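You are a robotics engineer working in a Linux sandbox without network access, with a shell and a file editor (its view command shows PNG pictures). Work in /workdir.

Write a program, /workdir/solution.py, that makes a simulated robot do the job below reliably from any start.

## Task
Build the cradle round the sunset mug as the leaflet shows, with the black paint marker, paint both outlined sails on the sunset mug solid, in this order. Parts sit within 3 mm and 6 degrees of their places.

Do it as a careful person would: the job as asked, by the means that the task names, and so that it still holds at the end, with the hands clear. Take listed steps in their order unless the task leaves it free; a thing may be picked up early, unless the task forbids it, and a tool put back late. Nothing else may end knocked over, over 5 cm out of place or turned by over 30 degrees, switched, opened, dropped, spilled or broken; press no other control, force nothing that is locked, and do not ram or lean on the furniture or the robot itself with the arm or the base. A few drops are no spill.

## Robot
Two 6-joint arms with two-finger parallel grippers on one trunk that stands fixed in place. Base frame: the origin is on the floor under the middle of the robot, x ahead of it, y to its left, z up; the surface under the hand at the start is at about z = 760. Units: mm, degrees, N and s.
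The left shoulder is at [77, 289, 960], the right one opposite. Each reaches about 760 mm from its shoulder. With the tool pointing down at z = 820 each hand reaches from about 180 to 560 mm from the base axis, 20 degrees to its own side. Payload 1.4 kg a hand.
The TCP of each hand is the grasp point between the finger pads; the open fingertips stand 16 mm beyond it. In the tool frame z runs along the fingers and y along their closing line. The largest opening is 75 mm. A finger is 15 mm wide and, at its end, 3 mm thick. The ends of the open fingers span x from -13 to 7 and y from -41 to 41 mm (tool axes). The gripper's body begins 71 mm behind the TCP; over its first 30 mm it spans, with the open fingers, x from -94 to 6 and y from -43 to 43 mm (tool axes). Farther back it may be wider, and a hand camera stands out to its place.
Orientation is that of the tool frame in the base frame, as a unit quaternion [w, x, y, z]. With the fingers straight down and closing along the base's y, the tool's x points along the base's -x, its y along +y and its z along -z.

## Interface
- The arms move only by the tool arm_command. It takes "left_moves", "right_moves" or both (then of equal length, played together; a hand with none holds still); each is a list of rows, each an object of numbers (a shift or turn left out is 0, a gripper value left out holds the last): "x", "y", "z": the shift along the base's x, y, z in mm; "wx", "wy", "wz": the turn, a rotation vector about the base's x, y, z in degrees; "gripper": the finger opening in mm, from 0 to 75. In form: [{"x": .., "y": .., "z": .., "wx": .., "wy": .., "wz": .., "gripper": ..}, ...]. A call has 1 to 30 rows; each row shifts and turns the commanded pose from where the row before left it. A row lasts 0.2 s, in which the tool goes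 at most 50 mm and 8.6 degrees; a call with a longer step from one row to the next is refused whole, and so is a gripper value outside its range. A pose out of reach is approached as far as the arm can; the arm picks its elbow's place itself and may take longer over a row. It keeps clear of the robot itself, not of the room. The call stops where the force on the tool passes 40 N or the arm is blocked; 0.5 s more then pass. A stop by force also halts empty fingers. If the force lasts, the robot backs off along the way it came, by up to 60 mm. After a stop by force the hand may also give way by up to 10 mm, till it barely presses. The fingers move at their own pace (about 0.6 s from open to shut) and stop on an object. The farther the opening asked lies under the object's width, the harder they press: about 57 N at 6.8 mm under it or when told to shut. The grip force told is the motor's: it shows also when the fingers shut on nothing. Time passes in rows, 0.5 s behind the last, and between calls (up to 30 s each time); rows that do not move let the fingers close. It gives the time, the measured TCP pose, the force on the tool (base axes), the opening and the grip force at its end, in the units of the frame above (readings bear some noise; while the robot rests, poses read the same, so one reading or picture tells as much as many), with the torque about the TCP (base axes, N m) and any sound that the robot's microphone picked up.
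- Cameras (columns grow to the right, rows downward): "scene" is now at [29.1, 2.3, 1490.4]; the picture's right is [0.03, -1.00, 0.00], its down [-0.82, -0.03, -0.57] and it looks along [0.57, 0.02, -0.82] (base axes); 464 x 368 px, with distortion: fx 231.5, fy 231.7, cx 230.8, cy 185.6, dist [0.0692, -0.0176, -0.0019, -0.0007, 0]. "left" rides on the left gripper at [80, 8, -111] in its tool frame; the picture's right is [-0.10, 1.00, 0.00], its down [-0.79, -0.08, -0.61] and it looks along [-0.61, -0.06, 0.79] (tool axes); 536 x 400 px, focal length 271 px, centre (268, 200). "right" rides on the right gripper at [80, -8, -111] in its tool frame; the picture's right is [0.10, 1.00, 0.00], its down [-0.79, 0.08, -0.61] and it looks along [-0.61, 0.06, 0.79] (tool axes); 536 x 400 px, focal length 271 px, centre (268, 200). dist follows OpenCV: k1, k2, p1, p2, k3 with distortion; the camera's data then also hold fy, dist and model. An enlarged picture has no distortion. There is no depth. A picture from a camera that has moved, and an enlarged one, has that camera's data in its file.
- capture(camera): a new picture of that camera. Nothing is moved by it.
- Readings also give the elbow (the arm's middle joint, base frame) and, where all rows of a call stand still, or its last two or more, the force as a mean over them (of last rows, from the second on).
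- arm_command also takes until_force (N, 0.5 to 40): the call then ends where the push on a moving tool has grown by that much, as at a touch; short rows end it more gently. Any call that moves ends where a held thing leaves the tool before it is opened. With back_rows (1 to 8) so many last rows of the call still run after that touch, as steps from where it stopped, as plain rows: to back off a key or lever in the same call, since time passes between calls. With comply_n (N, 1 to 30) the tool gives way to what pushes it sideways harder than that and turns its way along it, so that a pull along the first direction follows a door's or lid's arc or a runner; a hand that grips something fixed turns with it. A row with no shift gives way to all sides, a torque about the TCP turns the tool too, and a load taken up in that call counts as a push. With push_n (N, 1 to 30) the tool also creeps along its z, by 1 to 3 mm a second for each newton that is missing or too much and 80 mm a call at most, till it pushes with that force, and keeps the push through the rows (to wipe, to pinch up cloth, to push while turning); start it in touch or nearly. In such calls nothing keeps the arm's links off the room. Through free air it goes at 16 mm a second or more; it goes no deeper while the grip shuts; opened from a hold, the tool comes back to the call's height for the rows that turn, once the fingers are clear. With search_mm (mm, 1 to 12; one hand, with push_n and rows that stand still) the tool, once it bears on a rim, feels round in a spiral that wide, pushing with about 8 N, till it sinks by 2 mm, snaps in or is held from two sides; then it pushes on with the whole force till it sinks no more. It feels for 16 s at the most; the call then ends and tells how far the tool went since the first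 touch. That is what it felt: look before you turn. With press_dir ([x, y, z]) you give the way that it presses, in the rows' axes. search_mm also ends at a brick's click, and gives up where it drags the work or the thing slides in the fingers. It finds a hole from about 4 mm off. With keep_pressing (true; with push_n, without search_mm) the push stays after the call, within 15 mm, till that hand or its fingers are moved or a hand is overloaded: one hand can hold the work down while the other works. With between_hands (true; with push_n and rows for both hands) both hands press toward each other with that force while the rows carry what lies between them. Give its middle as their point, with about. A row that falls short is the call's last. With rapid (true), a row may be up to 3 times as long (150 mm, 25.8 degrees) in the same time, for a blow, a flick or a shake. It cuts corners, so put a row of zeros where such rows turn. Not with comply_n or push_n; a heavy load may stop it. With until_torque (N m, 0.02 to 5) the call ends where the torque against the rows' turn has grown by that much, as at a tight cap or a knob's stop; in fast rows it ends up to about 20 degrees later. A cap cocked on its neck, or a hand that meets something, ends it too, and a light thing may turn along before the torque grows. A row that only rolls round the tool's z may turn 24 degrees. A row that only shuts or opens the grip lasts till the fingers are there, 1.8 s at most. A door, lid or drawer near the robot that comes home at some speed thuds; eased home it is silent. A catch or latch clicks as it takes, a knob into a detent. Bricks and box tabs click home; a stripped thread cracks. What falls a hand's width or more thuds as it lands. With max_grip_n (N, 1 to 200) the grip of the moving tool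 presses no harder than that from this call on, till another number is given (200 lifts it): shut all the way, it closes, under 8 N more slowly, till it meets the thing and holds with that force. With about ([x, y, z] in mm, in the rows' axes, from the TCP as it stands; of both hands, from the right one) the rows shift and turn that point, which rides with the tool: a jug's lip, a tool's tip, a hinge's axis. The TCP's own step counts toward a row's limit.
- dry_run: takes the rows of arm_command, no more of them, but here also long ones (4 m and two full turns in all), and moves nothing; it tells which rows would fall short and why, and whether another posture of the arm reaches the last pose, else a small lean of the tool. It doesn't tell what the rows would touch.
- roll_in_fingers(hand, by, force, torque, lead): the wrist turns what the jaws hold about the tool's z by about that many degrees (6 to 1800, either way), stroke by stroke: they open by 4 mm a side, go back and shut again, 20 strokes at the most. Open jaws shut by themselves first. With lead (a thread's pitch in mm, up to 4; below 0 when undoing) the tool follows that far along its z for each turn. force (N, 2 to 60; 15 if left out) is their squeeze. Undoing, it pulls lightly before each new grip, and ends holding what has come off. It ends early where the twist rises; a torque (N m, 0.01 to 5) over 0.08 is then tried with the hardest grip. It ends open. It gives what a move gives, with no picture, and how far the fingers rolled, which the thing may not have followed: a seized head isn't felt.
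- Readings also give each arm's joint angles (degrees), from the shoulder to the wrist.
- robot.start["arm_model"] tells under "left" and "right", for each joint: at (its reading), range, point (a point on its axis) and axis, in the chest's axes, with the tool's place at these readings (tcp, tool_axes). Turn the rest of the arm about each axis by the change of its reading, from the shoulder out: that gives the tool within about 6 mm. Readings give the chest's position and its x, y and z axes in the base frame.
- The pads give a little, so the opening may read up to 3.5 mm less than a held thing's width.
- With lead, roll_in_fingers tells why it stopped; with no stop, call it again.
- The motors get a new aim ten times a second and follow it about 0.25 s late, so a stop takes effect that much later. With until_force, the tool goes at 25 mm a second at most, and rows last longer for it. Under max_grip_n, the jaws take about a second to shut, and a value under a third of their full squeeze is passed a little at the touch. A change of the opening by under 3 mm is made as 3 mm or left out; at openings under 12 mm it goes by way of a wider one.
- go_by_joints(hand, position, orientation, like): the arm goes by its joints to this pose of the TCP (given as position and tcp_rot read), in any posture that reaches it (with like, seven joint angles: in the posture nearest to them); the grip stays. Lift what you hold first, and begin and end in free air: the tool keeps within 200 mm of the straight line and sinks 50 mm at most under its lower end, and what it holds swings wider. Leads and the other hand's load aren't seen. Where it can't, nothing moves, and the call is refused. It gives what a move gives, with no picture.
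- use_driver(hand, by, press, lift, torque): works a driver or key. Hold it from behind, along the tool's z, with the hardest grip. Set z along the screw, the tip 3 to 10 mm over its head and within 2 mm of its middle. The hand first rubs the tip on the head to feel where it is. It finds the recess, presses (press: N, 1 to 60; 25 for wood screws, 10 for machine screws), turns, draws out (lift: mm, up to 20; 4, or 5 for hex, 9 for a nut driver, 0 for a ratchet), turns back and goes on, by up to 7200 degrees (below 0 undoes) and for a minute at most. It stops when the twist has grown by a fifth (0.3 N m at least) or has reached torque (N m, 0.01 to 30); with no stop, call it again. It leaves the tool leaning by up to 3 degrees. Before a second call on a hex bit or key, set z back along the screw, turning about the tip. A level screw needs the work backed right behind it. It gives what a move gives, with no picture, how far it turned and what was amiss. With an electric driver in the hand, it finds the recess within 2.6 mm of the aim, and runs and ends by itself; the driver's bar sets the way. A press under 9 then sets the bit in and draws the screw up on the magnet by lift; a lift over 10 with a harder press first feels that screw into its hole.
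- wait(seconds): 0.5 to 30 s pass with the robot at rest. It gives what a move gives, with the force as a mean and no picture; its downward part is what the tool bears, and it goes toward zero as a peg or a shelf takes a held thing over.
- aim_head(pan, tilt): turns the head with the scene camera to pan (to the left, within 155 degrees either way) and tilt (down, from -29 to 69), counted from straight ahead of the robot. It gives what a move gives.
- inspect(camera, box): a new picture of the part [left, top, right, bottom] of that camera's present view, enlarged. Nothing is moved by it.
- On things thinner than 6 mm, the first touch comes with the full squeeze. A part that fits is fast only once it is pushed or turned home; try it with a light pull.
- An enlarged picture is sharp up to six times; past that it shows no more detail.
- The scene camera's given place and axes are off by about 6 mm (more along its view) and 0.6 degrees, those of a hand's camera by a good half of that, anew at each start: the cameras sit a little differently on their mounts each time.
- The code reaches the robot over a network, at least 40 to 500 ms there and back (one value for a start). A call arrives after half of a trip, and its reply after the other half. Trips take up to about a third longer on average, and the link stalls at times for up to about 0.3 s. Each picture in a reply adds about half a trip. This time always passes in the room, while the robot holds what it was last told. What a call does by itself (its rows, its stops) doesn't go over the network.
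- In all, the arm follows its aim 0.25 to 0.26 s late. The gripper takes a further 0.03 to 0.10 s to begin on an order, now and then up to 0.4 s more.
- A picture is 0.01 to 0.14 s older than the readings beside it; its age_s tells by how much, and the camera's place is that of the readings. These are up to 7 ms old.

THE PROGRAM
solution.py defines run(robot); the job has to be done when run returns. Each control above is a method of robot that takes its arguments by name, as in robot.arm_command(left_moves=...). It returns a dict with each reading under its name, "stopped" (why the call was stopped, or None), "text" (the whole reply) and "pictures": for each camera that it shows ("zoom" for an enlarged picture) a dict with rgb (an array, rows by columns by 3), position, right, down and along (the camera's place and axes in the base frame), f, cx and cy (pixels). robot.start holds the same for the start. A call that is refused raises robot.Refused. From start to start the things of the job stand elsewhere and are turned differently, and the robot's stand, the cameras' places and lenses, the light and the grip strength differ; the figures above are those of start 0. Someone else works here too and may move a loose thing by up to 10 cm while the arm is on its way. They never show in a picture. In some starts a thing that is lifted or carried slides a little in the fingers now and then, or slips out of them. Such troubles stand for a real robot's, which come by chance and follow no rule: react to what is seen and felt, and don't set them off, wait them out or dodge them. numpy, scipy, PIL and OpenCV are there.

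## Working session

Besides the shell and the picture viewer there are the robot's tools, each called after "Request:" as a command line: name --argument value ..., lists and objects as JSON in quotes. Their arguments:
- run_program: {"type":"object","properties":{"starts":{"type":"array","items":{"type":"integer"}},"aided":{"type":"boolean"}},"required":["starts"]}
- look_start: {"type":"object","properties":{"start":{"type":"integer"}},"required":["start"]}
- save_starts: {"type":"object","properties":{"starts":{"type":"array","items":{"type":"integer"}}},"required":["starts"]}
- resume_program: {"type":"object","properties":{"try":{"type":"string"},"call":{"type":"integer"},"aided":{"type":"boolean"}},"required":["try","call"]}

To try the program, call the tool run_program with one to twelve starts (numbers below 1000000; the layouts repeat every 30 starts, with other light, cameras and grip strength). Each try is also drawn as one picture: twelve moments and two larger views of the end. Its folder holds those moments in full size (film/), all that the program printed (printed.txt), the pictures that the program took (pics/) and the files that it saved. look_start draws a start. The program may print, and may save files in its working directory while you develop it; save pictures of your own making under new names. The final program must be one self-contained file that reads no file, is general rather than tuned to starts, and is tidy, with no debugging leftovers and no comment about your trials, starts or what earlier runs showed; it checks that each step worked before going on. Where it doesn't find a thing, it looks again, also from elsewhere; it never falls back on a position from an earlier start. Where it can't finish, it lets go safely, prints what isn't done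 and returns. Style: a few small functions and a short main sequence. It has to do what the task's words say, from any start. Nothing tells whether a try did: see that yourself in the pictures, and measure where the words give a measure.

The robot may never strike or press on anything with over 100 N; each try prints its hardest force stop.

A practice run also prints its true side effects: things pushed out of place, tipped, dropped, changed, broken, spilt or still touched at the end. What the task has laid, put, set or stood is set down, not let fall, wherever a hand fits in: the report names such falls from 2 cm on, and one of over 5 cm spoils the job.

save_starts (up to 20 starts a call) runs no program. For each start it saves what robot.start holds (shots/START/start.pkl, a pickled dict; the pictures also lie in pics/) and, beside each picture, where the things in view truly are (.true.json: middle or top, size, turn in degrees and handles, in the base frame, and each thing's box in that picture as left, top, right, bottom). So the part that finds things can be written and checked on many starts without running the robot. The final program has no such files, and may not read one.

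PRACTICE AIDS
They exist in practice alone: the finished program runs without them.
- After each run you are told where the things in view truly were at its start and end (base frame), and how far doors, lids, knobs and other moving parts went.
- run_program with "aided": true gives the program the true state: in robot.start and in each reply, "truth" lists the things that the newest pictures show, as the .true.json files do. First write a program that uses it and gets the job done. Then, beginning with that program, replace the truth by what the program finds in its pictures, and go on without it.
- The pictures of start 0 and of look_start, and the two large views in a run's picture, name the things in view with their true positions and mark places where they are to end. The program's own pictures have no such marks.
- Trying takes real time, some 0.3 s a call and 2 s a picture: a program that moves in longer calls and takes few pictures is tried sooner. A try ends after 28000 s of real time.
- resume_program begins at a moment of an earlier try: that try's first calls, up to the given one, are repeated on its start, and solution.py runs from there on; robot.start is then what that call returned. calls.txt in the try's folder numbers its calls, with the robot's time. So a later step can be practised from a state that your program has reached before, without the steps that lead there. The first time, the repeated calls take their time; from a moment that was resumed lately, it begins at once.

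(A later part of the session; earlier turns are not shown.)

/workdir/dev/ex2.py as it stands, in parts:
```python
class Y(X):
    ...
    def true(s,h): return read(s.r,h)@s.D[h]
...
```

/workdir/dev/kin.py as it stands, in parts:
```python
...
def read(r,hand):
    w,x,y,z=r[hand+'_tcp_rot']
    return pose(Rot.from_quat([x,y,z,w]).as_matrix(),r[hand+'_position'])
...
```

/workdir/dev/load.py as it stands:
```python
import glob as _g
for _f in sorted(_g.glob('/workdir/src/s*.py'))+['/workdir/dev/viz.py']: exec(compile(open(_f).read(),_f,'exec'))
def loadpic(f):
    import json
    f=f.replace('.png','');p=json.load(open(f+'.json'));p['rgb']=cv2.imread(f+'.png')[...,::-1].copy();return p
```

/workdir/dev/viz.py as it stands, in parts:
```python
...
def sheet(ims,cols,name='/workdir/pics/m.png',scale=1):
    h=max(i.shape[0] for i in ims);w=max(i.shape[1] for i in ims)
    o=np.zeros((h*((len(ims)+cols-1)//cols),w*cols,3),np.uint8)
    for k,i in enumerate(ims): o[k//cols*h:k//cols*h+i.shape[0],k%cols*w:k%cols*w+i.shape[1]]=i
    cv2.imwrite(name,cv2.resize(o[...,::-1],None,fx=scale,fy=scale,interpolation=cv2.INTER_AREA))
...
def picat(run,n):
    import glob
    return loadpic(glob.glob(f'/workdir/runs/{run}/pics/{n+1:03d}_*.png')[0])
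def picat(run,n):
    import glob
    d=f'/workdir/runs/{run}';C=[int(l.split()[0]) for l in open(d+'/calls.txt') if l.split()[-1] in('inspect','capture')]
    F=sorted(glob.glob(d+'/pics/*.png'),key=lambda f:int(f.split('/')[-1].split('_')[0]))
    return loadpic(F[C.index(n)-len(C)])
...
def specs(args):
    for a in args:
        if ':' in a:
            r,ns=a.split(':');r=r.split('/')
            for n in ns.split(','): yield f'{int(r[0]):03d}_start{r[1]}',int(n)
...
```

Request:
run_program --starts '[138,139,140,141,142,143,144,145]'

```text
start 138: the program ran to its end; ended at 2743 s after 1612 calls; force stops 0; side effects: none; picture: runs/052_start138/film.png
truly, at the start (base frame, mm): vee block middle [469.0, 138.0, 792.0], turned -90.0 degrees; vee block middle [521.0, 138.0, 792.0], turned -90.0 degrees; stop peg middle [495.0, 60.0, 802.0], turned -90.0 degrees; stop peg middle [495.0, 16.0, 802.0], turned -90.0 degrees; stop peg middle [495.0, -28.0, 802.0], turned -90.0 degrees; hand rest middle [425.0, 194.0, 793.0], turned -18.0 degrees; cork pad middle [544.0, 236.0, 781.0], turned -30.0 degrees; sunset mug middle [640.0, -115.0, 792.0], turned -83.0 degrees; black paint marker middle [503.0, -223.0, 766.0], turned 157.0 degrees; small ware board middle [495.0, 120.0, 770.0], turned -90.0 degrees; hair dryer middle [603.0, 455.0, 789.0], turned -152.0 degrees; hair dryer switch middle [648.0, 446.0, 805.0], slid to -0.0 (shut 0.0, open 16.0); cradle base middle [625.0, -305.0, 771.0], turned -90.0 degrees
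truly, at the end (base frame, mm): vee block middle [415.0, -268.0, 795.0], turned 0.0 degrees; vee block middle [415.0, -328.0, 795.0], turned 0.0 degrees; stop peg middle [414.0, -356.0, 805.0], turned -168.0 degrees; stop peg middle [414.0, -242.0, 805.0], turned 26.0 degrees; stop peg middle [357.0, -331.0, 805.0], turned -116.0 degrees; hand rest middle [485.0, -311.0, 806.0], turned 180.0 degrees; cork pad middle [485.0, -310.0, 842.0], turned 0.0 degrees; sunset mug middle [394.0, -299.0, 844.0], turned 0.0 degrees; black paint marker middle [348.0, -511.0, 766.0], turned -29.0 degrees; test tile middle [530.0, -640.0, 763.0], turned -82.0 degrees; cradle base middle [422.0, -299.0, 771.0], turned 0.0 degrees; sponge middle [510.0, -800.0, 776.0]; cap of the black marker middle [599.0, -528.0, 766.0], turned -51.0 degrees; hair dryer middle [603.0, 455.0, 789.0], turned -152.0 degrees
truly, parts that move: hair dryer switch slides from 0 (shut) to 16 (open) mm: -0 at the start, -0 to -0 on the way, -0 at the end; wheel head turns from 0 (shut) to 360 (open) degrees: -0 at the start, -0 to -0 on the way, -0 at the end; nib of the black marker slides from 0 (shut) to 3 (open) mm: -0 at the start, -0 to -0 on the way, -0 at the end
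Trying again: the sunset mug sits askew in the fingers
The cradle is built and both sails are painted solid.
clock 2743.3 calls 1612

start 139: the program ran to its end; ended at 1967 s after 1363 calls; force stops 0; side effects: none; picture: runs/052_start139/film.png
truly, at the start (base frame, mm): vee block middle [415.0, 131.0, 792.0], turned -94.0 degrees; vee block middle [466.0, 128.0, 792.0], turned -94.0 degrees; stop peg middle [436.0, 52.0, 802.0], turned -94.0 degrees; stop peg middle [433.0, 8.0, 802.0], turned -94.0 degrees; stop peg middle [430.0, -36.0, 802.0], turned -94.0 degrees; hand rest middle [424.0, 227.0, 803.0], turned 82.0 degrees; cork pad middle [381.0, 279.0, 776.0], turned 96.0 degrees; sunset mug middle [590.0, -115.0, 792.0], turned -83.0 degrees; black paint marker middle [445.0, -153.0, 766.0], turned 155.0 degrees; hair dryer middle [553.0, 455.0, 789.0], turned -152.0 degrees; small ware board middle [439.0, 111.0, 770.0], turned -94.0 degrees; hair dryer switch middle [598.0, 446.0, 805.0], slid to -0.0 (shut 0.0, open 16.0); cradle base middle [575.0, -305.0, 771.0], turned -90.0 degrees; cap of the black marker middle [532.0, -460.0, 766.0], turned -53.0 degrees
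truly, at the end (base frame, mm): vee block middle [408.0, -264.0, 795.0], turned 177.0 degrees; vee block middle [405.0, -324.0, 795.0], turned -3.0 degrees; stop peg middle [402.0, -352.0, 805.0], turned -121.0 degrees; stop peg middle [409.0, -239.0, 805.0], turned 45.0 degrees; stop peg middle [347.0, -322.0, 805.0], turned -87.0 degrees; hand rest middle [475.0, -311.0, 806.0], turned -4.0 degrees; cork pad middle [474.0, -310.0, 842.0], turned 176.0 degrees; sunset mug middle [385.0, -293.0, 844.0], turned -3.0 degrees; black paint marker middle [340.0, -507.0, 766.0], turned -29.0 degrees; test tile middle [480.0, -640.0, 763.0], turned -82.0 degrees; cradle base middle [413.0, -295.0, 771.0], turned -4.0 degrees; hair dryer middle [553.0, 455.0, 789.0], turned -152.0 degrees; cap of the black marker middle [532.0, -460.0, 766.0], turned -53.0 degrees; sponge middle [460.0, -800.0, 776.0]
truly, parts that move: hair dryer switch slides from 0 (shut) to 16 (open) mm: -0 at the start, -0 to -0 on the way, -0 at the end; wheel head turns from 0 (shut) to 360 (open) degrees: -0 at the start, -0 to -0 on the way, -0 at the end; nib of the black marker slides from 0 (shut) to 3 (open) mm: -0 at the start, -0 to -0 on the way, -0 at the end
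Trying again: the cork pad is not seen where it should be
The cradle is built and both sails are painted solid.
clock 1967.4 calls 1363

start 140: the program ran to its end; ended at 1579 s after 697 calls; force stops 0; side effects: none; picture: runs/052_start140/film.png
truly, at the start (base frame, mm): vee block middle [481.0, 34.0, 792.0], turned -90.0 degrees; vee block middle [533.0, 34.0, 792.0], turned -90.0 degrees; stop peg middle [506.0, -44.0, 802.0], turned -90.0 degrees; stop peg middle [506.0, -88.0, 802.0], turned -90.0 degrees; stop peg middle [506.0, -132.0, 802.0], turned -90.0 degrees; hand rest middle [507.0, 111.0, 803.0], turned -90.0 degrees; cork pad middle [508.0, 169.0, 781.0], turned -90.0 degrees; sunset mug middle [640.0, -215.0, 792.0], turned -83.0 degrees; black paint marker middle [498.0, -262.0, 766.0], turned 142.0 degrees; hair dryer middle [603.0, 355.0, 789.0], turned -152.0 degrees; small ware board middle [507.0, 16.0, 770.0], turned -90.0 degrees; hair dryer switch middle [648.0, 346.0, 805.0], slid to -0.0 (shut 0.0, open 16.0); cradle base middle [625.0, -405.0, 771.0], turned -90.0 degrees
truly, at the end (base frame, mm): vee block middle [407.0, -271.0, 795.0], turned 177.0 degrees; vee block middle [403.0, -331.0, 795.0], turned 177.0 degrees; stop peg middle [408.0, -246.0, 805.0], turned 66.0 degrees; stop peg middle [346.0, -329.0, 805.0], turned -125.0 degrees; hand rest middle [474.0, -318.0, 806.0], turned 176.0 degrees; cork pad middle [507.0, 170.0, 781.0], turned -91.0 degrees; sunset mug middle [384.0, -300.0, 844.0], turned -3.0 degrees; black paint marker middle [336.0, -504.0, 766.0], turned -30.0 degrees; small ware board middle [505.0, 17.0, 770.0], turned -91.0 degrees; wheel head middle [665.0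, 100.0, 816.0], turned to -0.0 degrees (shut 0.0, open 360.0); banding wheel middle [665.0, 100.0, 780.0], turned -90.0 degrees; cradle base middle [412.0, -302.0, 771.0], turned -4.0 degrees; brush water jar middle [805.0, -35.0, 808.0], turned -90.0 degrees; cap of the black marker middle [513.0, -582.0, 766.0], turned -66.0 degrees; mixing cup middle [860.0, -150.0, 781.0], turned -90.0 degrees; hair dryer switch middle [648.0, 346.0, 805.0], slid to -0.0 (shut 0.0, open 16.0)
truly, parts that move: hair dryer switch slides from 0 (shut) to 16 (open) mm: -0 at the start, -0 to -0 on the way, -0 at the end; wheel head turns from 0 (shut) to 360 (open) degrees: -0 at the start, -0 to -0 on the way, -0 at the end; nib of the black marker slides from 0 (shut) to 3 (open) mm: -0 at the start, -0 to -0 on the way, -0 at the end
Trying again: the vee block does not sit right
Trying again: the fingers missed the cork pad
Trying again: the fingers missed the cork pad
Trying again: the fingers missed the cork pad
Trying again: the cork pad is not seen where it should be
Trying again: the fingers missed the cork pad
Trying again: the fingers missed the cork pad
Trying again: the fingers missed the cork pad
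Trying again: the cork pad is not where it was
Trying again: the fingers missed the cork pad
Trying again: the cork pad is not where it was
Trying again: the fingers missed the cork pad
ABORT setbacks ('no way to take hold of the cork pad',)
clock 1578.2 calls 697

start 141: the program ran to its end; ended at 2056 s after 1437 calls; force stops 0; side effects: none; picture: runs/052_start141/film.png
truly, at the start (base frame, mm): vee block middle [417.0, 136.0, 792.0], turned -90.0 degrees; vee block middle [469.0, 136.0, 792.0], turned -90.0 degrees; stop peg middle [444.0, 58.0, 802.0], turned -90.0 degrees; stop peg middle [444.0, 14.0, 802.0], turned -90.0 degrees; stop peg middle [444.0, -30.0, 802.0], turned -90.0 degrees; hand rest middle [408.0, 221.0, 803.0], turned -86.0 degrees; cork pad middle [504.0, 251.0, 777.0], turned -82.0 degrees; sunset mug middle [590.0, -115.0, 792.0], turned -83.0 degrees; black paint marker middle [471.0, -187.0, 766.0], turned 146.0 degrees; hair dryer middle [553.0, 455.0, 789.0], turned -152.0 degrees; small ware board middle [443.0, 118.0, 770.0], turned -90.0 degrees; hair dryer switch middle [598.0, 446.0, 805.0], slid to -0.0 (shut 0.0, open 16.0); cradle base middle [575.0, -305.0, 771.0], turned -90.0 degrees
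truly, at the end (base frame, mm): vee block middle [389.0, -261.0, 795.0], turned 178.0 degrees; vee block middle [387.0, -321.0, 795.0], turned -2.0 degrees; stop peg middle [385.0, -348.0, 805.0], turned -115.0 degrees; stop peg middle [389.0, -235.0, 805.0], turned 66.0 degrees; stop peg middle [329.0, -320.0, 805.0], turned -122.0 degrees; hand rest middle [457.0, -305.0, 806.0], turned -2.0 degrees; cork pad middle [456.0, -305.0, 842.0], turned 178.0 degrees; sunset mug middle [367.0, -292.0, 844.0], turned -2.0 degrees; black paint marker middle [336.0, -512.0, 766.0], turned 150.0 degrees; test tile middle [480.0, -640.0, 763.0], turned -82.0 degrees; cap of the black marker middle [508.0, -504.0, 766.0], turned -62.0 degrees; cradle base middle [395.0, -292.0, 771.0], turned -2.0 degrees; hair dryer middle [553.0, 455.0, 789.0], turned -152.0 degrees; sponge middle [460.0, -800.0, 776.0]
truly, parts that move: hair dryer switch slides from 0 (shut) to 16 (open) mm: -0 at the start, -0 to -0 on the way, -0 at the end; wheel head turns from 0 (shut) to 360 (open) degrees: -0 at the start, -0 to -0 on the way, -0 at the end; nib of the black marker slides from 0 (shut) to 3 (open) mm: -0 at the start, -0 to 0.1 on the way, -0 at the end
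The cradle is built and both sails are painted solid.
clock 2055.6 calls 1437

start 142: the program ran to its end; ended at 1976 s after 1345 calls; force stops 0; side effects: none; picture: runs/052_start142/film.png
truly, at the start (base frame, mm): vee block middle [419.0, 137.0, 792.0], turned -90.0 degrees; vee block middle [471.0, 136.0, 792.0], turned -90.0 degrees; stop peg middle [444.0, 58.0, 802.0], turned -90.0 degrees; stop peg middle [444.0, 14.0, 802.0], turned -90.0 degrees; stop peg middle [444.0, -30.0, 802.0], turned -90.0 degrees; hand rest middle [402.0, 6.0, 803.0], turned 12.0 degrees; cork pad middle [407.0, 322.0, 772.0], turned -15.0 degrees; sunset mug middle [590.0, -115.0, 792.0], turned -83.0 degrees; black paint marker middle [394.0, -155.0, 766.0], turned 160.0 degrees; small ware board middle [445.0, 118.0, 770.0], turned -90.0 degrees; wheel head middle [615.0, 200.0, 816.0], turned to -0.0 degrees (shut 0.0, open 360.0); banding wheel middle [615.0, 200.0, 780.0], turned -90.0 degrees; cradle base middle [575.0, -305.0, 771.0], turned -90.0 degrees
truly, at the end (base frame, mm): vee block middle [391.0, -253.0, 795.0], turned 2.0 degrees; vee block middle [393.0, -313.0, 795.0], turned -178.0 degrees; stop peg middle [393.0, -341.0, 805.0], turned 29.0 degrees; stop peg middle [389.0, -227.0, 805.0], turned 59.0 degrees; stop peg middle [336.0, -317.0, 805.0], turned -98.0 degrees; hand rest middle [462.0, -293.0, 806.0], turned 2.0 degrees; cork pad middle [461.0, -293.0, 842.0], turned 2.0 degrees; sunset mug middle [371.0, -284.0, 844.0], turned 2.0 degrees; black paint marker middle [331.0, -497.0, 766.0], turned -30.0 degrees; test tile middle [480.0, -640.0, 763.0], turned -82.0 degrees; cap of the black marker middle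 [505.0, -454.0, 766.0], turned -49.0 degrees; hair dryer middle [553.0, 455.0, 789.0], turned -152.0 degrees; cradle base middle [399.0, -283.0, 771.0], turned 2.0 degrees; sponge middle [460.0, -800.0, 776.0]
truly, parts that move: wheel head turns from 0 (shut) to 360 (open) degrees: -0 at the start, -0 to -0 on the way, -0 at the end; hair dryer switch slides from 0 (shut) to 16 (open) mm: -0 at the start, -0 to -0 on the way, -0 at the end; nib of the black marker slides from 0 (shut) to 3 (open) mm: -0 at the start, -0 to -0 on the way, -0 at the end
The cradle is built and both sails are painted solid.
clock 1975.9 calls 1345

start 143: the program ran to its end; ended at 1919 s after 1422 calls; force stops 0; side effects: none; picture: runs/052_start143/film.png
truly, at the start (base frame, mm): vee block middle [418.0, 145.0, 792.0], turned -95.0 degrees; vee block middle [470.0, 141.0, 792.0], turned -95.0 degrees; stop peg middle [437.0, 65.0, 802.0], turned -95.0 degrees; stop peg middle [434.0, 21.0, 802.0], turned -95.0 degrees; stop peg middle [430.0, -22.0, 802.0], turned -95.0 degrees; hand rest middle [533.0, 18.0, 772.0], turned 0.0 degrees; cork pad middle [395.0, 305.0, 772.0], turned -45.0 degrees; sunset mug middle [590.0, -115.0, 792.0], turned -83.0 degrees; black paint marker middle [413.0, -161.0, 766.0], turned 155.0 degrees; small ware board middle [443.0, 125.0, 770.0], turned -95.0 degrees; cradle base middle [575.0, -305.0, 771.0], turned -90.0 degrees; wheel head middle [615.0, 200.0, 816.0], turned to -0.0 degrees (shut 0.0, open 360.0); banding wheel middle [615.0, 200.0, 780.0], turned -90.0 degrees; cap of the black marker middle [498.0, -469.0, 766.0], turned -54.0 degrees
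truly, at the end (base frame, mm): vee block middle [403.0, -262.0, 795.0], turned 180.0 degrees; vee block middle [402.0, -322.0, 795.0], turned 0.0 degrees; stop peg middle [402.0, -349.0, 805.0], turned -107.0 degrees; stop peg middle [402.0, -236.0, 805.0], turned 58.0 degrees; stop peg middle [345.0, -323.0, 805.0], turned -117.0 degrees; hand rest middle [472.0, -305.0, 806.0], turned 179.0 degrees; cork pad middle [472.0, -305.0, 842.0], turned -2.0 degrees; sunset mug middle [381.0, -291.0, 844.0], turned 0.0 degrees; black paint marker middle [324.0, -520.0, 766.0], turned -60.0 degrees; test tile middle [480.0, -640.0, 763.0], turned -82.0 degrees; cap of the black marker middle [498.0, -469.0, 766.0], turned -54.0 degrees; cradle base middle [409.0, -293.0, 771.0], turned 0.0 degrees; sponge middle [460.0, -800.0, 776.0]; hair dryer middle [553.0, 455.0, 789.0], turned -152.0 degrees
truly, parts that move: wheel head turns from 0 (shut) to 360 (open) degrees: -0 at the start, -0 to -0 on the way, -0 at the end; nib of the black marker slides from 0 (shut) to 3 (open) mm: -0 at the start, -0 to -0 on the way, -0 at the end; hair dryer switch slides from 0 (shut) to 16 (open) mm: -0 at the start, -0 to -0 on the way, -0 at the end
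The cradle is built and both sails are painted solid.
clock 1919.2 calls 1422

start 144: the program ran to its end; ended at 2075 s after 1292 calls; force stops 0; side effects: none; picture: runs/052_start144/film.png
truly, at the start (base frame, mm): vee block middle [412.0, 132.0, 792.0], turned -86.0 degrees; vee block middle [464.0, 136.0, 792.0], turned -86.0 degrees; stop peg middle [444.0, 56.0, 802.0], turned -86.0 degrees; stop peg middle [446.0, 12.0, 802.0], turned -86.0 degrees; stop peg middle [449.0, -32.0, 802.0], turned -86.0 degrees; hand rest middle [392.0, 340.0, 793.0], turned -152.0 degrees; cork pad middle [460.0, 235.0, 781.0], turned 67.0 degrees; sunset mug middle [590.0, -115.0, 792.0], turned -83.0 degrees; black paint marker middle [392.0, -154.0, 766.0], turned 157.0 degrees; hair dryer middle [553.0, 455.0, 789.0], turned -152.0 degrees; hair dryer switch middle [598.0, 446.0, 805.0], slid to -0.0 (shut 0.0, open 16.0); small ware board middle [439.0, 116.0, 770.0], turned -86.0 degrees
truly, at the end (base frame, mm): vee block middle [413.0, -265.0, 795.0], turned -180.0 degrees; vee block middle [413.0, -325.0, 795.0], turned 0.0 degrees; stop peg middle [412.0, -353.0, 805.0], turned 33.0 degrees; stop peg middle [412.0, -240.0, 805.0], turned 62.0 degrees; stop peg middle [355.0, -327.0, 805.0], turned -121.0 degrees; hand rest middle [482.0, -308.0, 806.0], turned -1.0 degrees; cork pad middle [482.0, -308.0, 842.0], turned -1.0 degrees; sunset mug middle [392.0, -295.0, 844.0], turned 0.0 degrees; black paint marker middle [340.0, -504.0, 766.0], turned 150.0 degrees; test tile middle [480.0, -640.0, 763.0], turned -82.0 degrees; cap of the black marker middle [491.0, -458.0, 766.0], turned -51.0 degrees; hair dryer middle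 [553.0, 455.0, 789.0], turned -152.0 degrees; cradle base middle [420.0, -296.0, 771.0], turned 0.0 degrees; sponge middle [460.0, -800.0, 776.0]
truly, parts that move: hair dryer switch slides from 0 (shut) to 16 (open) mm: -0 at the start, -0 to -0 on the way, -0 at the end; wheel head turns from 0 (shut) to 360 (open) degrees: -0 at the start, -0 to -0 on the way, -0 at the end; nib of the black marker slides from 0 (shut) to 3 (open) mm: -0 at the start, -0 to -0 on the way, -0 at the end
The cradle is built and both sails are painted solid.
clock 2075.1 calls 1292

start 145: the program ran to its end; ended at 2138 s after 1537 calls; force stops 0; side effects: none; picture: runs/052_start145/film.png
truly, at the start (base frame, mm): vee block middle [410.0, 34.0, 792.0], turned -87.0 degrees; vee block middle [462.0, 37.0, 792.0], turned -87.0 degrees; stop peg middle [439.0, -42.0, 802.0], turned -87.0 degrees; stop peg middle [442.0, -86.0, 802.0], turned -87.0 degrees; stop peg middle [444.0, -130.0, 802.0], turned -87.0 degrees; hand rest middle [432.0, 113.0, 803.0], turned -87.0 degrees; cork pad middle [396.0, 249.0, 771.0], turned -166.0 degrees; sunset mug middle [590.0, -215.0, 792.0], turned -83.0 degrees; black paint marker middle [452.0, -281.0, 766.0], turned 141.0 degrees; hair dryer middle [553.0, 355.0, 789.0], turned -152.0 degrees; cradle base middle [575.0, -405.0, 771.0], turned -90.0 degrees; hair dryer switch middle [598.0, 346.0, 805.0], slid to -0.0 (shut 0.0, open 16.0); small ware board middle [437.0, 18.0, 770.0], turned -87.0 degrees; cap of the black marker middle [460.0, -600.0, 766.0], turned -67.0 degrees
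truly, at the end (base frame, mm): vee block middle [402.0, -254.0, 795.0], turned 177.0 degrees; vee block middle [399.0, -314.0, 795.0], turned -3.0 degrees; stop peg middle [397.0, -342.0, 805.0], turned -113.0 degrees; stop peg middle [402.0, -228.0, 805.0], turned 59.0 degrees; stop peg middle [342.0, -313.0, 805.0], turned -46.0 degrees; hand rest middle [469.0, -300.0, 806.0], turned -3.0 degrees; cork pad middle [469.0, -300.0, 842.0], turned -3.0 degrees; sunset mug middle [379.0, -284.0, 844.0], turned -3.0 degrees; black paint marker middle [331.0, -509.0, 766.0], turned -31.0 degrees; cap of the black marker middle [460.0, -600.0, 766.0], turned -67.0 degrees; cradle base middle [407.0, -285.0, 771.0], turned -3.0 degrees; test tile middle [480.0, -740.0, 763.0], turned -82.0 degrees; hair dryer middle [553.0, 355.0, 789.0], turned -152.0 degrees
truly, parts that move: hair dryer switch slides from 0 (shut) to 16 (open) mm: -0 at the start, -0 to -0 on the way, -0 at the end; wheel head turns from 0 (shut) to 360 (open) degrees: -0 at the start, -0 to -0 on the way, -0 at the end; nib of the black marker slides from 0 (shut) to 3 (open) mm: -0 at the start, -0 to -0 on the way, -0 at the end
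Trying again: the black paint marker is not seen where it should be
Trying again: the fingers missed the vee block
The cradle is built and both sails are painted solid.
clock 2137.7 calls 1537
```

```bash
cd /workdir; awk '/PICK pad/{p=1} p' runs/052_start140/log.txt | grep -v survey | cut -c1-190 | head -64
```

```text
487 1075s PICK pad left cost 11.80 w 26 gc 1.18 final False [506.8 155.1 781. ] tilt 3.79 at [0. 0. 18.] q [-14. 61. 57. 60. -2. -14.] put [310. 0. 771.]
490 1083s refit board 0.94 340 [0.9 -2.3 3.5 0.7 -1.8 -0.7]
491 1089s miss [0.4 1. 0.7] over 0.00 F [-2.5, -0.9, 1.8]
492 1090s opening 31.60 of 26 error 1.22
495 1096s SETBACK the fingers missed the cork pad
507 1120s examined pad [-18.9 2.6 27.8 -0.9 -0.2 -0.5] off [-41. 13.7 1.3] zero [0.1 0.4 -1.1 -2.8 -0.4 -3.2]
507 1120s PICK pad right cost 7.47 w 26 gc 1.18 final True [484. -64.1 808.8] tilt 9.08 at [-0. -2. 17.] q [18. 55. 62. 64. 9. 112.] put [465.5 -331. 839.7]
511 1136s refit pad 0.80 199 [-3.6 5.6 -0.8 -0.1 1.9 -0.1]
512 1141s miss [-1. 0.2 0.7] over 0.00 F [-1.1, -1.7, 1.9]
513 1143s opening 0.00 of 26 error 1.17
516 1148s SETBACK the fingers missed the cork pad
528 1171s examined pad [-19.1 2.7 28.1 -1. -0.4 -0.3] off [-40.4 13.7 1.3] zero [0.1 0.4 -1.1 -2.8 -0.4 -3.2]
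528 1171s PICK pad right cost 8.46 w 26 gc 0.03 final True [483.7 -64.1 809.1] tilt 18.98 at [0. -2. 10.] q [24. 59. 54. 63. 17. -61.] put [465.5 -331. 839.7]
531 1180s refit pad 0.76 221 [0.7 -7.3 -11.8 -1. 1. 0.1]
532 1186s miss [-0.1 -0.3 1. ] over 0.00 F [1.1, -0.9, 2.5]
533 1188s opening 0.00 of 26 error 0.75
536 1193s SETBACK the fingers missed the cork pad
549 1219s examined pad [-19. 2.6 27.8 -1.2 0. -0.4] off [-40.1 13.2 1.3] zero [0.1 0.4 -1.1 -2.8 -0.4 -3.2]
549 1219s PICK pad right cost 9.57 w 54 gc 0.03 final False [483.9 -64.1 808.8] tilt 20.02 at [-2. 0. 10.] q [27. 53. 64. 49. -10. 29.] put [310. 0. 771.]
552 1232s SETBACK the cork pad is not seen where it should be
552 1232s refit pad 0.08 318 [-3.4 4.6 -0.9 0.3 -2.1 -0.8]
562 1252s examined pad [10.6 -0.4 -15.1 1.2 -2.9 0.3] off [-9.4 -5.9 1.3] zero [0.1 0.4 -1.1 -2.8 -0.4 -3.2]
562 1252s PICK pad right cost 7.24 w 26 gc 0.03 final True [494.4 -65.6 793.7] tilt 2.91 at [0. 0. 10.] q [33. 68. 40. 73. -1. -53.] put [465.5 -331. 839.7]
565 1264s refit pad 0.77 184 [13.8 -13.9 6.9 -4.2 2.2 0.2]
566 1272s miss [-24.7 -11.4 -11. ] over 0.00 F [-5.3, -0.8, 13.5]
566 1272s opening 41.30 of 26 error 28.32
569 1280s SETBACK the fingers missed the cork pad
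582 1302s examined pad [1.7 0.4 -2.2 3.9 -2.8 2.7] off [-9.4 -6. 1.3] zero [0.1 0.4 -1.1 -2.8 -0.4 -3.2]
582 1302s PICK pad right cost 8.28 w 54 gc 1.18 final True [496.1 -66. 791.5] tilt 13.33 at [-2. 0. 17.] q [28. 58. 57. 57. -6. 32.] put [465.4 -331.1 839.7]
585 1312s refit pad 0.78 320 [1.9 0.5 -2. 0.2 1.6 0.2]
586 1317s miss [0.5 0.1 1.4] over 0.00 F [-0.3, 0.2, 0.9]
587 1319s opening 0.00 of 54 error 1.11
590 1324s SETBACK the fingers missed the cork pad
602 1347s examined pad [-0.1 19.1 0.1 0.2 0.8 -0.3] off [-17.6 30.3 13. ] zero [0.1 0.4 -1.1 -2.8 -0.4 -3.2]
602 1347s PICK pad right cost 7.65 w 26 gc 1.18 final True [502.8 -90.8 781.1] tilt 0.81 at [0. 0. 18.] q [26. 68. 45. 72. 1. -61.] put [465.4 -331. 839.7]
605 1356s refit pad 0.53 210 [2.3 -1.1 0. 1.1 -0.3 -0.2]
606 1362s miss [0. -0.2 0.7] over 0.00 F [-0.3, -0.3, 2.3]
607 1364s opening 32.00 of 26 error 0.50
610 1369s SETBACK the fingers missed the cork pad
621 1387s SETBACK the cork pad is not where it was
633 1415s examined pad [-0.2 19.1 0.2 0.2 1.1 -0.6] off [-17.8 30.2 11.8] zero [0.1 0.4 -1.1 -2.8 -0.4 -3.2]
633 1415s PICK pad right cost 8.04 w 26 gc 1.18 final True [503. -90.8 781.2] tilt 1.15 at [0. 0. 18.] q [16. 57. 64. 63. 1. 110.] put [465.4 -331. 839.7]
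637 1431s refit pad 0.50 201 [-0. -0.4 0.4 -0.1 -0.3 0. ]
638 1437s miss [-1.5 -0.1 -0.8] over 0.00 F [-4.2, -2.3, 1.4]
639 1439s opening 32.00 of 26 error 1.58
642 1444s SETBACK the fingers missed the cork pad
654 1467s SETBACK the cork pad is not where it was
668 1499s examined pad [-16.3 17.9 29. -61.8 0.6 168.4] off [-39.1 16. 1.3] zero [0.1 0.4 -1.1 -2.8 -0.4 -3.2]
668 1499s PICK pad right cost 6.82 w 26 gc 1.18 final True [483.2 -91.7 810. ] tilt 40.29 at [0. 0. 18.] q [35. 37. 106. 5. -22. -58.] put [465.4 -331. 839.7]
671 1509s refit pad 0.67 166 [-13.9 1.8 -7.4 1.9 6.1 0.8]
672 1515s miss [-1.4 -2. -1.1] over 0.00 F [-5.0, -1.9, 1.7]
673 1520s miss [-1.2 0.2 -0.3] over 0.00 F [-4.3, -1.3, 1.5]
674 1521s opening 0.00 of 26 error 1.22
677 1527s SETBACK the fingers missed the cork pad
692 1555s examined pad [6.9 19.2 2.1 -126.1 1.6 127.7] off [-8.7 31. 15.6] zero [0.1 0.4 -1.1 -2.8 -0.4 -3.2]
697 1578s examined pad [-6.8 0.2 -1.9 -126.2 3.7 128. ] off [-14.5 -47.5 10.2] zero [-0.7 0.2 -0.1 -1. 3.4 1. ]
697 1578s SETBACK no way to take hold of the cork pad
```

```bash
cd /workdir; awk '$1>=474 && $1<=506' runs/052_start140/log.txt | cut -c1-190; cd dev; cat > t75.py <<'E'
import sys,glob
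exec(open('load.py').read())
ims=[]
for run,n in specs(sys.argv[2:]):
    im=cv2.imread(sorted(glob.glob(f'/workdir/runs/{run}/v{n:04d}_*'))[0])[...,::-1]
    if im.shape[1]>600: im=im[150:550,300:836]
    ims.append(im)
sheet(ims,int(sys.argv[1]))
E
ls ../runs/052_start140 | grep -E "v04[789]|v050" | tr '\n' ' '
```

```text
474 1055s refit base 0.88 316 [1.3 -2.3 0.4 -0.3 0. -0. ]
475 1055s refit rest 0.94 416 [0.9 2.2 -2.3 0.6 -0.9 0.2]
475 1055s sits [0.9 2.2 -2.3 0.6 -0.9 0.2]
475 1055s SEATED rest
485 1065s survey lost: [] base [403. -316.5 86. ]
487 1075s refit board 0.82 183 [-4.1 -0.1 -15.5 0.6 -3.8 -0.6]
487 1075s examined pad [0. 0. 0. 0.6 -3.8 -0.6] off [-5.5 -23.7 13.5] zero [-0.7 0.2 -0.1 -1. 3.4 1. ]
487 1075s PICK pad left cost 11.80 w 26 gc 1.18 final False [506.8 155.1 781. ] tilt 3.79 at [0. 0. 18.] q [-14. 61. 57. 60. -2. -14.] put [310. 0. 771.]
490 1083s refit board 0.94 340 [0.9 -2.3 3.5 0.7 -1.8 -0.7]
491 1089s miss [0.4 1. 0.7] over 0.00 F [-2.5, -0.9, 1.8]
492 1090s opening 31.60 of 26 error 1.22
495 1096s SETBACK the fingers missed the cork pad
503 1100s survey lost: [] base [403.1 -316.5 86. ]
v0474_base.jpg v0475_rest.jpg v0485_map.jpg v0487_board.jpg v0490_board.jpg v0503_map.jpg v0507_expad.jpg 
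```

```bash
cd /workdir/dev; python t75.py 3 52/140:485,487,490,503,507,511 && echo ok; cd ..; grep -H -A3 "refit board" runs/04[4-8]*/log.txt runs/052*/log.txt | grep -E "refit board|grasped|opening" | sed 's/runs.//; s/.log.txt//' | cut -c1-120
```

```text
ok
044_start80:530 1138s refit board 0.88 392 [-5.8 0.9 -8.4 1.1 0.8 -0.4]
044_start80:533 1143s refit board 0.94 185 [-2.7 -1.4 0.6 0.6 1.9 -0.6]
044_start80-535 1149s grasped 53.10 [0.3 0.5 -1.7 -0.1 0.1 -0.1]
052_start140:487 1075s refit board 0.82 183 [-4.1 -0.1 -15.5 0.6 -3.8 -0.6]
052_start140:490 1083s refit board 0.94 340 [0.9 -2.3 3.5 0.7 -1.8 -0.7]
052_start140-492 1090s opening 31.60 of 26 error 1.22
```

View /workdir/pics/m.png

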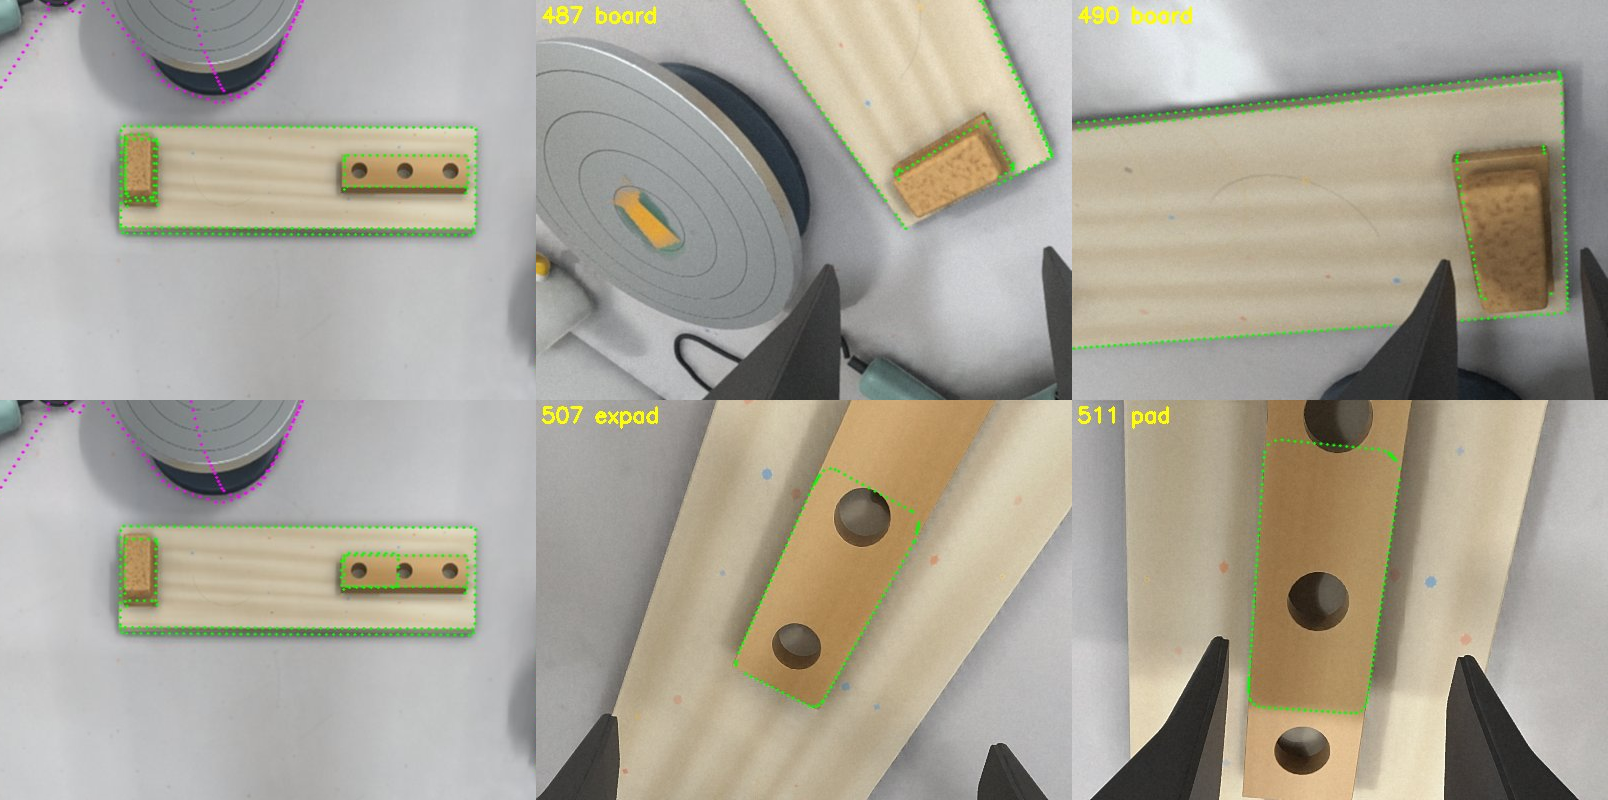

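```bash
cd /workdir; python - <<'E'
import json,glob,numpy as np
for s in range(30):
    T={}
    for f in glob.glob(f'shots/{s}/pics/*.true.json'):
        d=json.load(open(f))
        for t in (d if isinstance(d,list) else d.get('things',d)):
            T[t['name']]=t
    b,p=T.get('small ware board'),T.get('cork pad')
    if s==20: print(b,p)
    if b and p:
        a=np.radians(b['turn']) if 'turn' in b else 0
        d=np.subtract(p['middle'],b['middle']);print(s,b.get('size'),np.round([d[0]*np.cos(a)+d[1]*np.sin(a),-d[0]*np.sin(a)+d[1]*np.cos(a),d[2]]),end='; ')
E
grep -n "^PAD" -A4 src/s2_shapes.py; grep -n "^def block" -A3 src/s2_shapes.py
```

```text
201:PAD = Kind("cork pad", [(cushion(26, 54, -3, 11, 2.8), "amber dusky"), (block(12.4, 36, -11, -2), "amber dusky")],
202-           rests=[(0, 0), (0, 49), (0, 90), (180, 0)], twins=yaws(180),
203-           grips=pinches(Y, 54, [(0, 0, 5)]) + pinches(X, 26, [(0, 0, 5)]) + pinches(Z, 22, [(0, 0, 0)]))
204-MARKER = Kind("black paint marker",
205-              [(lathe([(5.2, -64.5), (6.25, -63.5), (6.25, 31.5)], 16), "black"),
19:def block(w, h, z0, z1, x=0, y=0):
20-    return [rect(w, h, (x, y, z)) for z in (z0, z1)]
21-
22-Traceback (most recent call last):
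  File "<stdin>", line 12, in <module>
KeyError: 'middle'
```

```bash
cd /workdir; python - <<'E'
import json,glob,numpy as np
for s in range(30):
    T={}
    for f in glob.glob(f'shots/{s}/pics/*.true.json'):
        d=json.load(open(f))
        for t in (d if isinstance(d,list) else d.get('things',d)):
            T[t['name']]=t
    b,p=T.get('small ware board'),T.get('cork pad')
    if s==20: print(b,p)
    if b and p:
        km=[k for k in b if 'mid' in k][0];kt=[k for k in b if 'turn' in k][0];ks=[k for k in b if 'size' in k][0]
        a=np.radians(b[kt])
        d=np.subtract(p[km],b[km]);print(s,b[ks] if s%10==0 else '',np.round([d[0]*np.cos(a)+d[1]*np.sin(a),-d[0]*np.sin(a)+d[1]*np.cos(a),d[2]]).astype(int).tolist(),end='; ')
E
```

```text
Traceback (most recent call last):
  File "<stdin>", line 11, in <module>
IndexError: list index out of range
```

```bash
cd /workdir; python - <<'E'
import json,glob
for f in glob.glob(f'shots/20/pics/*.true.json'):
    d=json.load(open(f))
    for t in (d if isinstance(d,list) else d.get('things',d)):
        if t['name'] in('small ware board','cork pad'): print(t)
E
```

```text
{'name': 'cork pad', 'centre': [508.0, 169.0, 781.0], 'size': [26.0, 54.0, 22.0], 'yaw': -90.0, 'tilt': 0, 'foot_top_z': [770.0, 792.0], 'box': [139, 212, 148, 225]}
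{'name': 'small ware board', 'centre': [507.0, 16.0, 770.0], 'size': [350.0, 100.0, 20.0], 'yaw': -90.0, 'tilt': 0, 'foot_top_z': [760.0, 780.0], 'box': [138, 188, 220, 233]}
{'name': 'cork pad', 'centre': [508.0, 169.0, 781.0], 'size': [26.0, 54.0, 22.0], 'yaw': -90.0, 'tilt': 0, 'foot_top_z': [770.0, 792.0], 'box': [472, 210, 501, 234]}
{'name': 'small ware board', 'centre': [507.0, 16.0, 770.0], 'size': [350.0, 100.0, 20.0], 'yaw': -90.0, 'tilt': 0, 'foot_top_z': [760.0, 780.0], 'box': [274, 163, 509, 236]}
{'name': 'cork pad', 'centre': [508.0, 169.0, 781.0], 'size': [26.0, 54.0, 22.0], 'yaw': -90.0, 'tilt': 0, 'foot_top_z': [770.0, 792.0], 'box': [100, 235, 128, 263]}
{'name': 'small ware board', 'centre': [507.0, 16.0, 770.0], 'size': [350.0, 100.0, 20.0], 'yaw': -90.0, 'tilt': 0, 'foot_top_z': [760.0, 780.0], 'box': [0, 216, 137, 279]}
```

```bash
cd /workdir; python - <<'E'
import json,glob,numpy as np
for s in range(30):
    T={}
    for f in glob.glob(f'shots/{s}/pics/*.true.json'):
        d=json.load(open(f))
        for t in (d if isinstance(d,list) else d.get('things',d)):
            T[t['name']]=t
    b,p=T.get('small ware board'),T.get('cork pad')
    if b and p:
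        a=np.radians(b['yaw'])
        d=np.subtract(p['centre'],b['centre']);print(s,np.round([d[0]*np.cos(a)+d[1]*np.sin(a),-d[0]*np.sin(a)+d[1]*np.cos(a),d[2]]).astype(int).tolist(),end='; ')
E
cd dev; python - <<'E'
exec(open('load.py').read())
sheet([picat(r,n)['rgb'] for r,n in specs(['52/140:487,490','44/80:530,533'])],2,scale=1.5)
E
```

```text
0 [-181, -62, 2]; 1 [-132, 75, 3]; 2 [82, 78, 3]; 3 [-206, -60, 1]; 4 [71, 74, 3]; 5 [-188, -54, 2]; 6 [-204, -27, 3]; 7 [-204, 17, 3]; 8 [-171, -61, 2]; 9 [-153, 0, 11]; 10 [-119, -40, 11]; 11 [-226, -29, 1]; 12 [-199, -69, 1]; 13 [-169, -46, 11]; 14 [-197, -55, 1]; 15 [98, -49, 11]; 16 [-187, 64, 2]; 17 [-206, -74, 1]; 18 [-116, 49, 11]; 19 [-164, -70, 6]; 20 [-153, 1, 11]; 21 [-133, 61, 7]; 22 [-204, -38, 2]; 23 [-175, -64, 2]; 24 [-117, 29, 11]; 25 [-233, -29, 1]; 26 [-184, 43, 8]; 27 [-196, -53, 2]; 28 [-163, 66, 2]; 29 [83, 80, 3]; 
```

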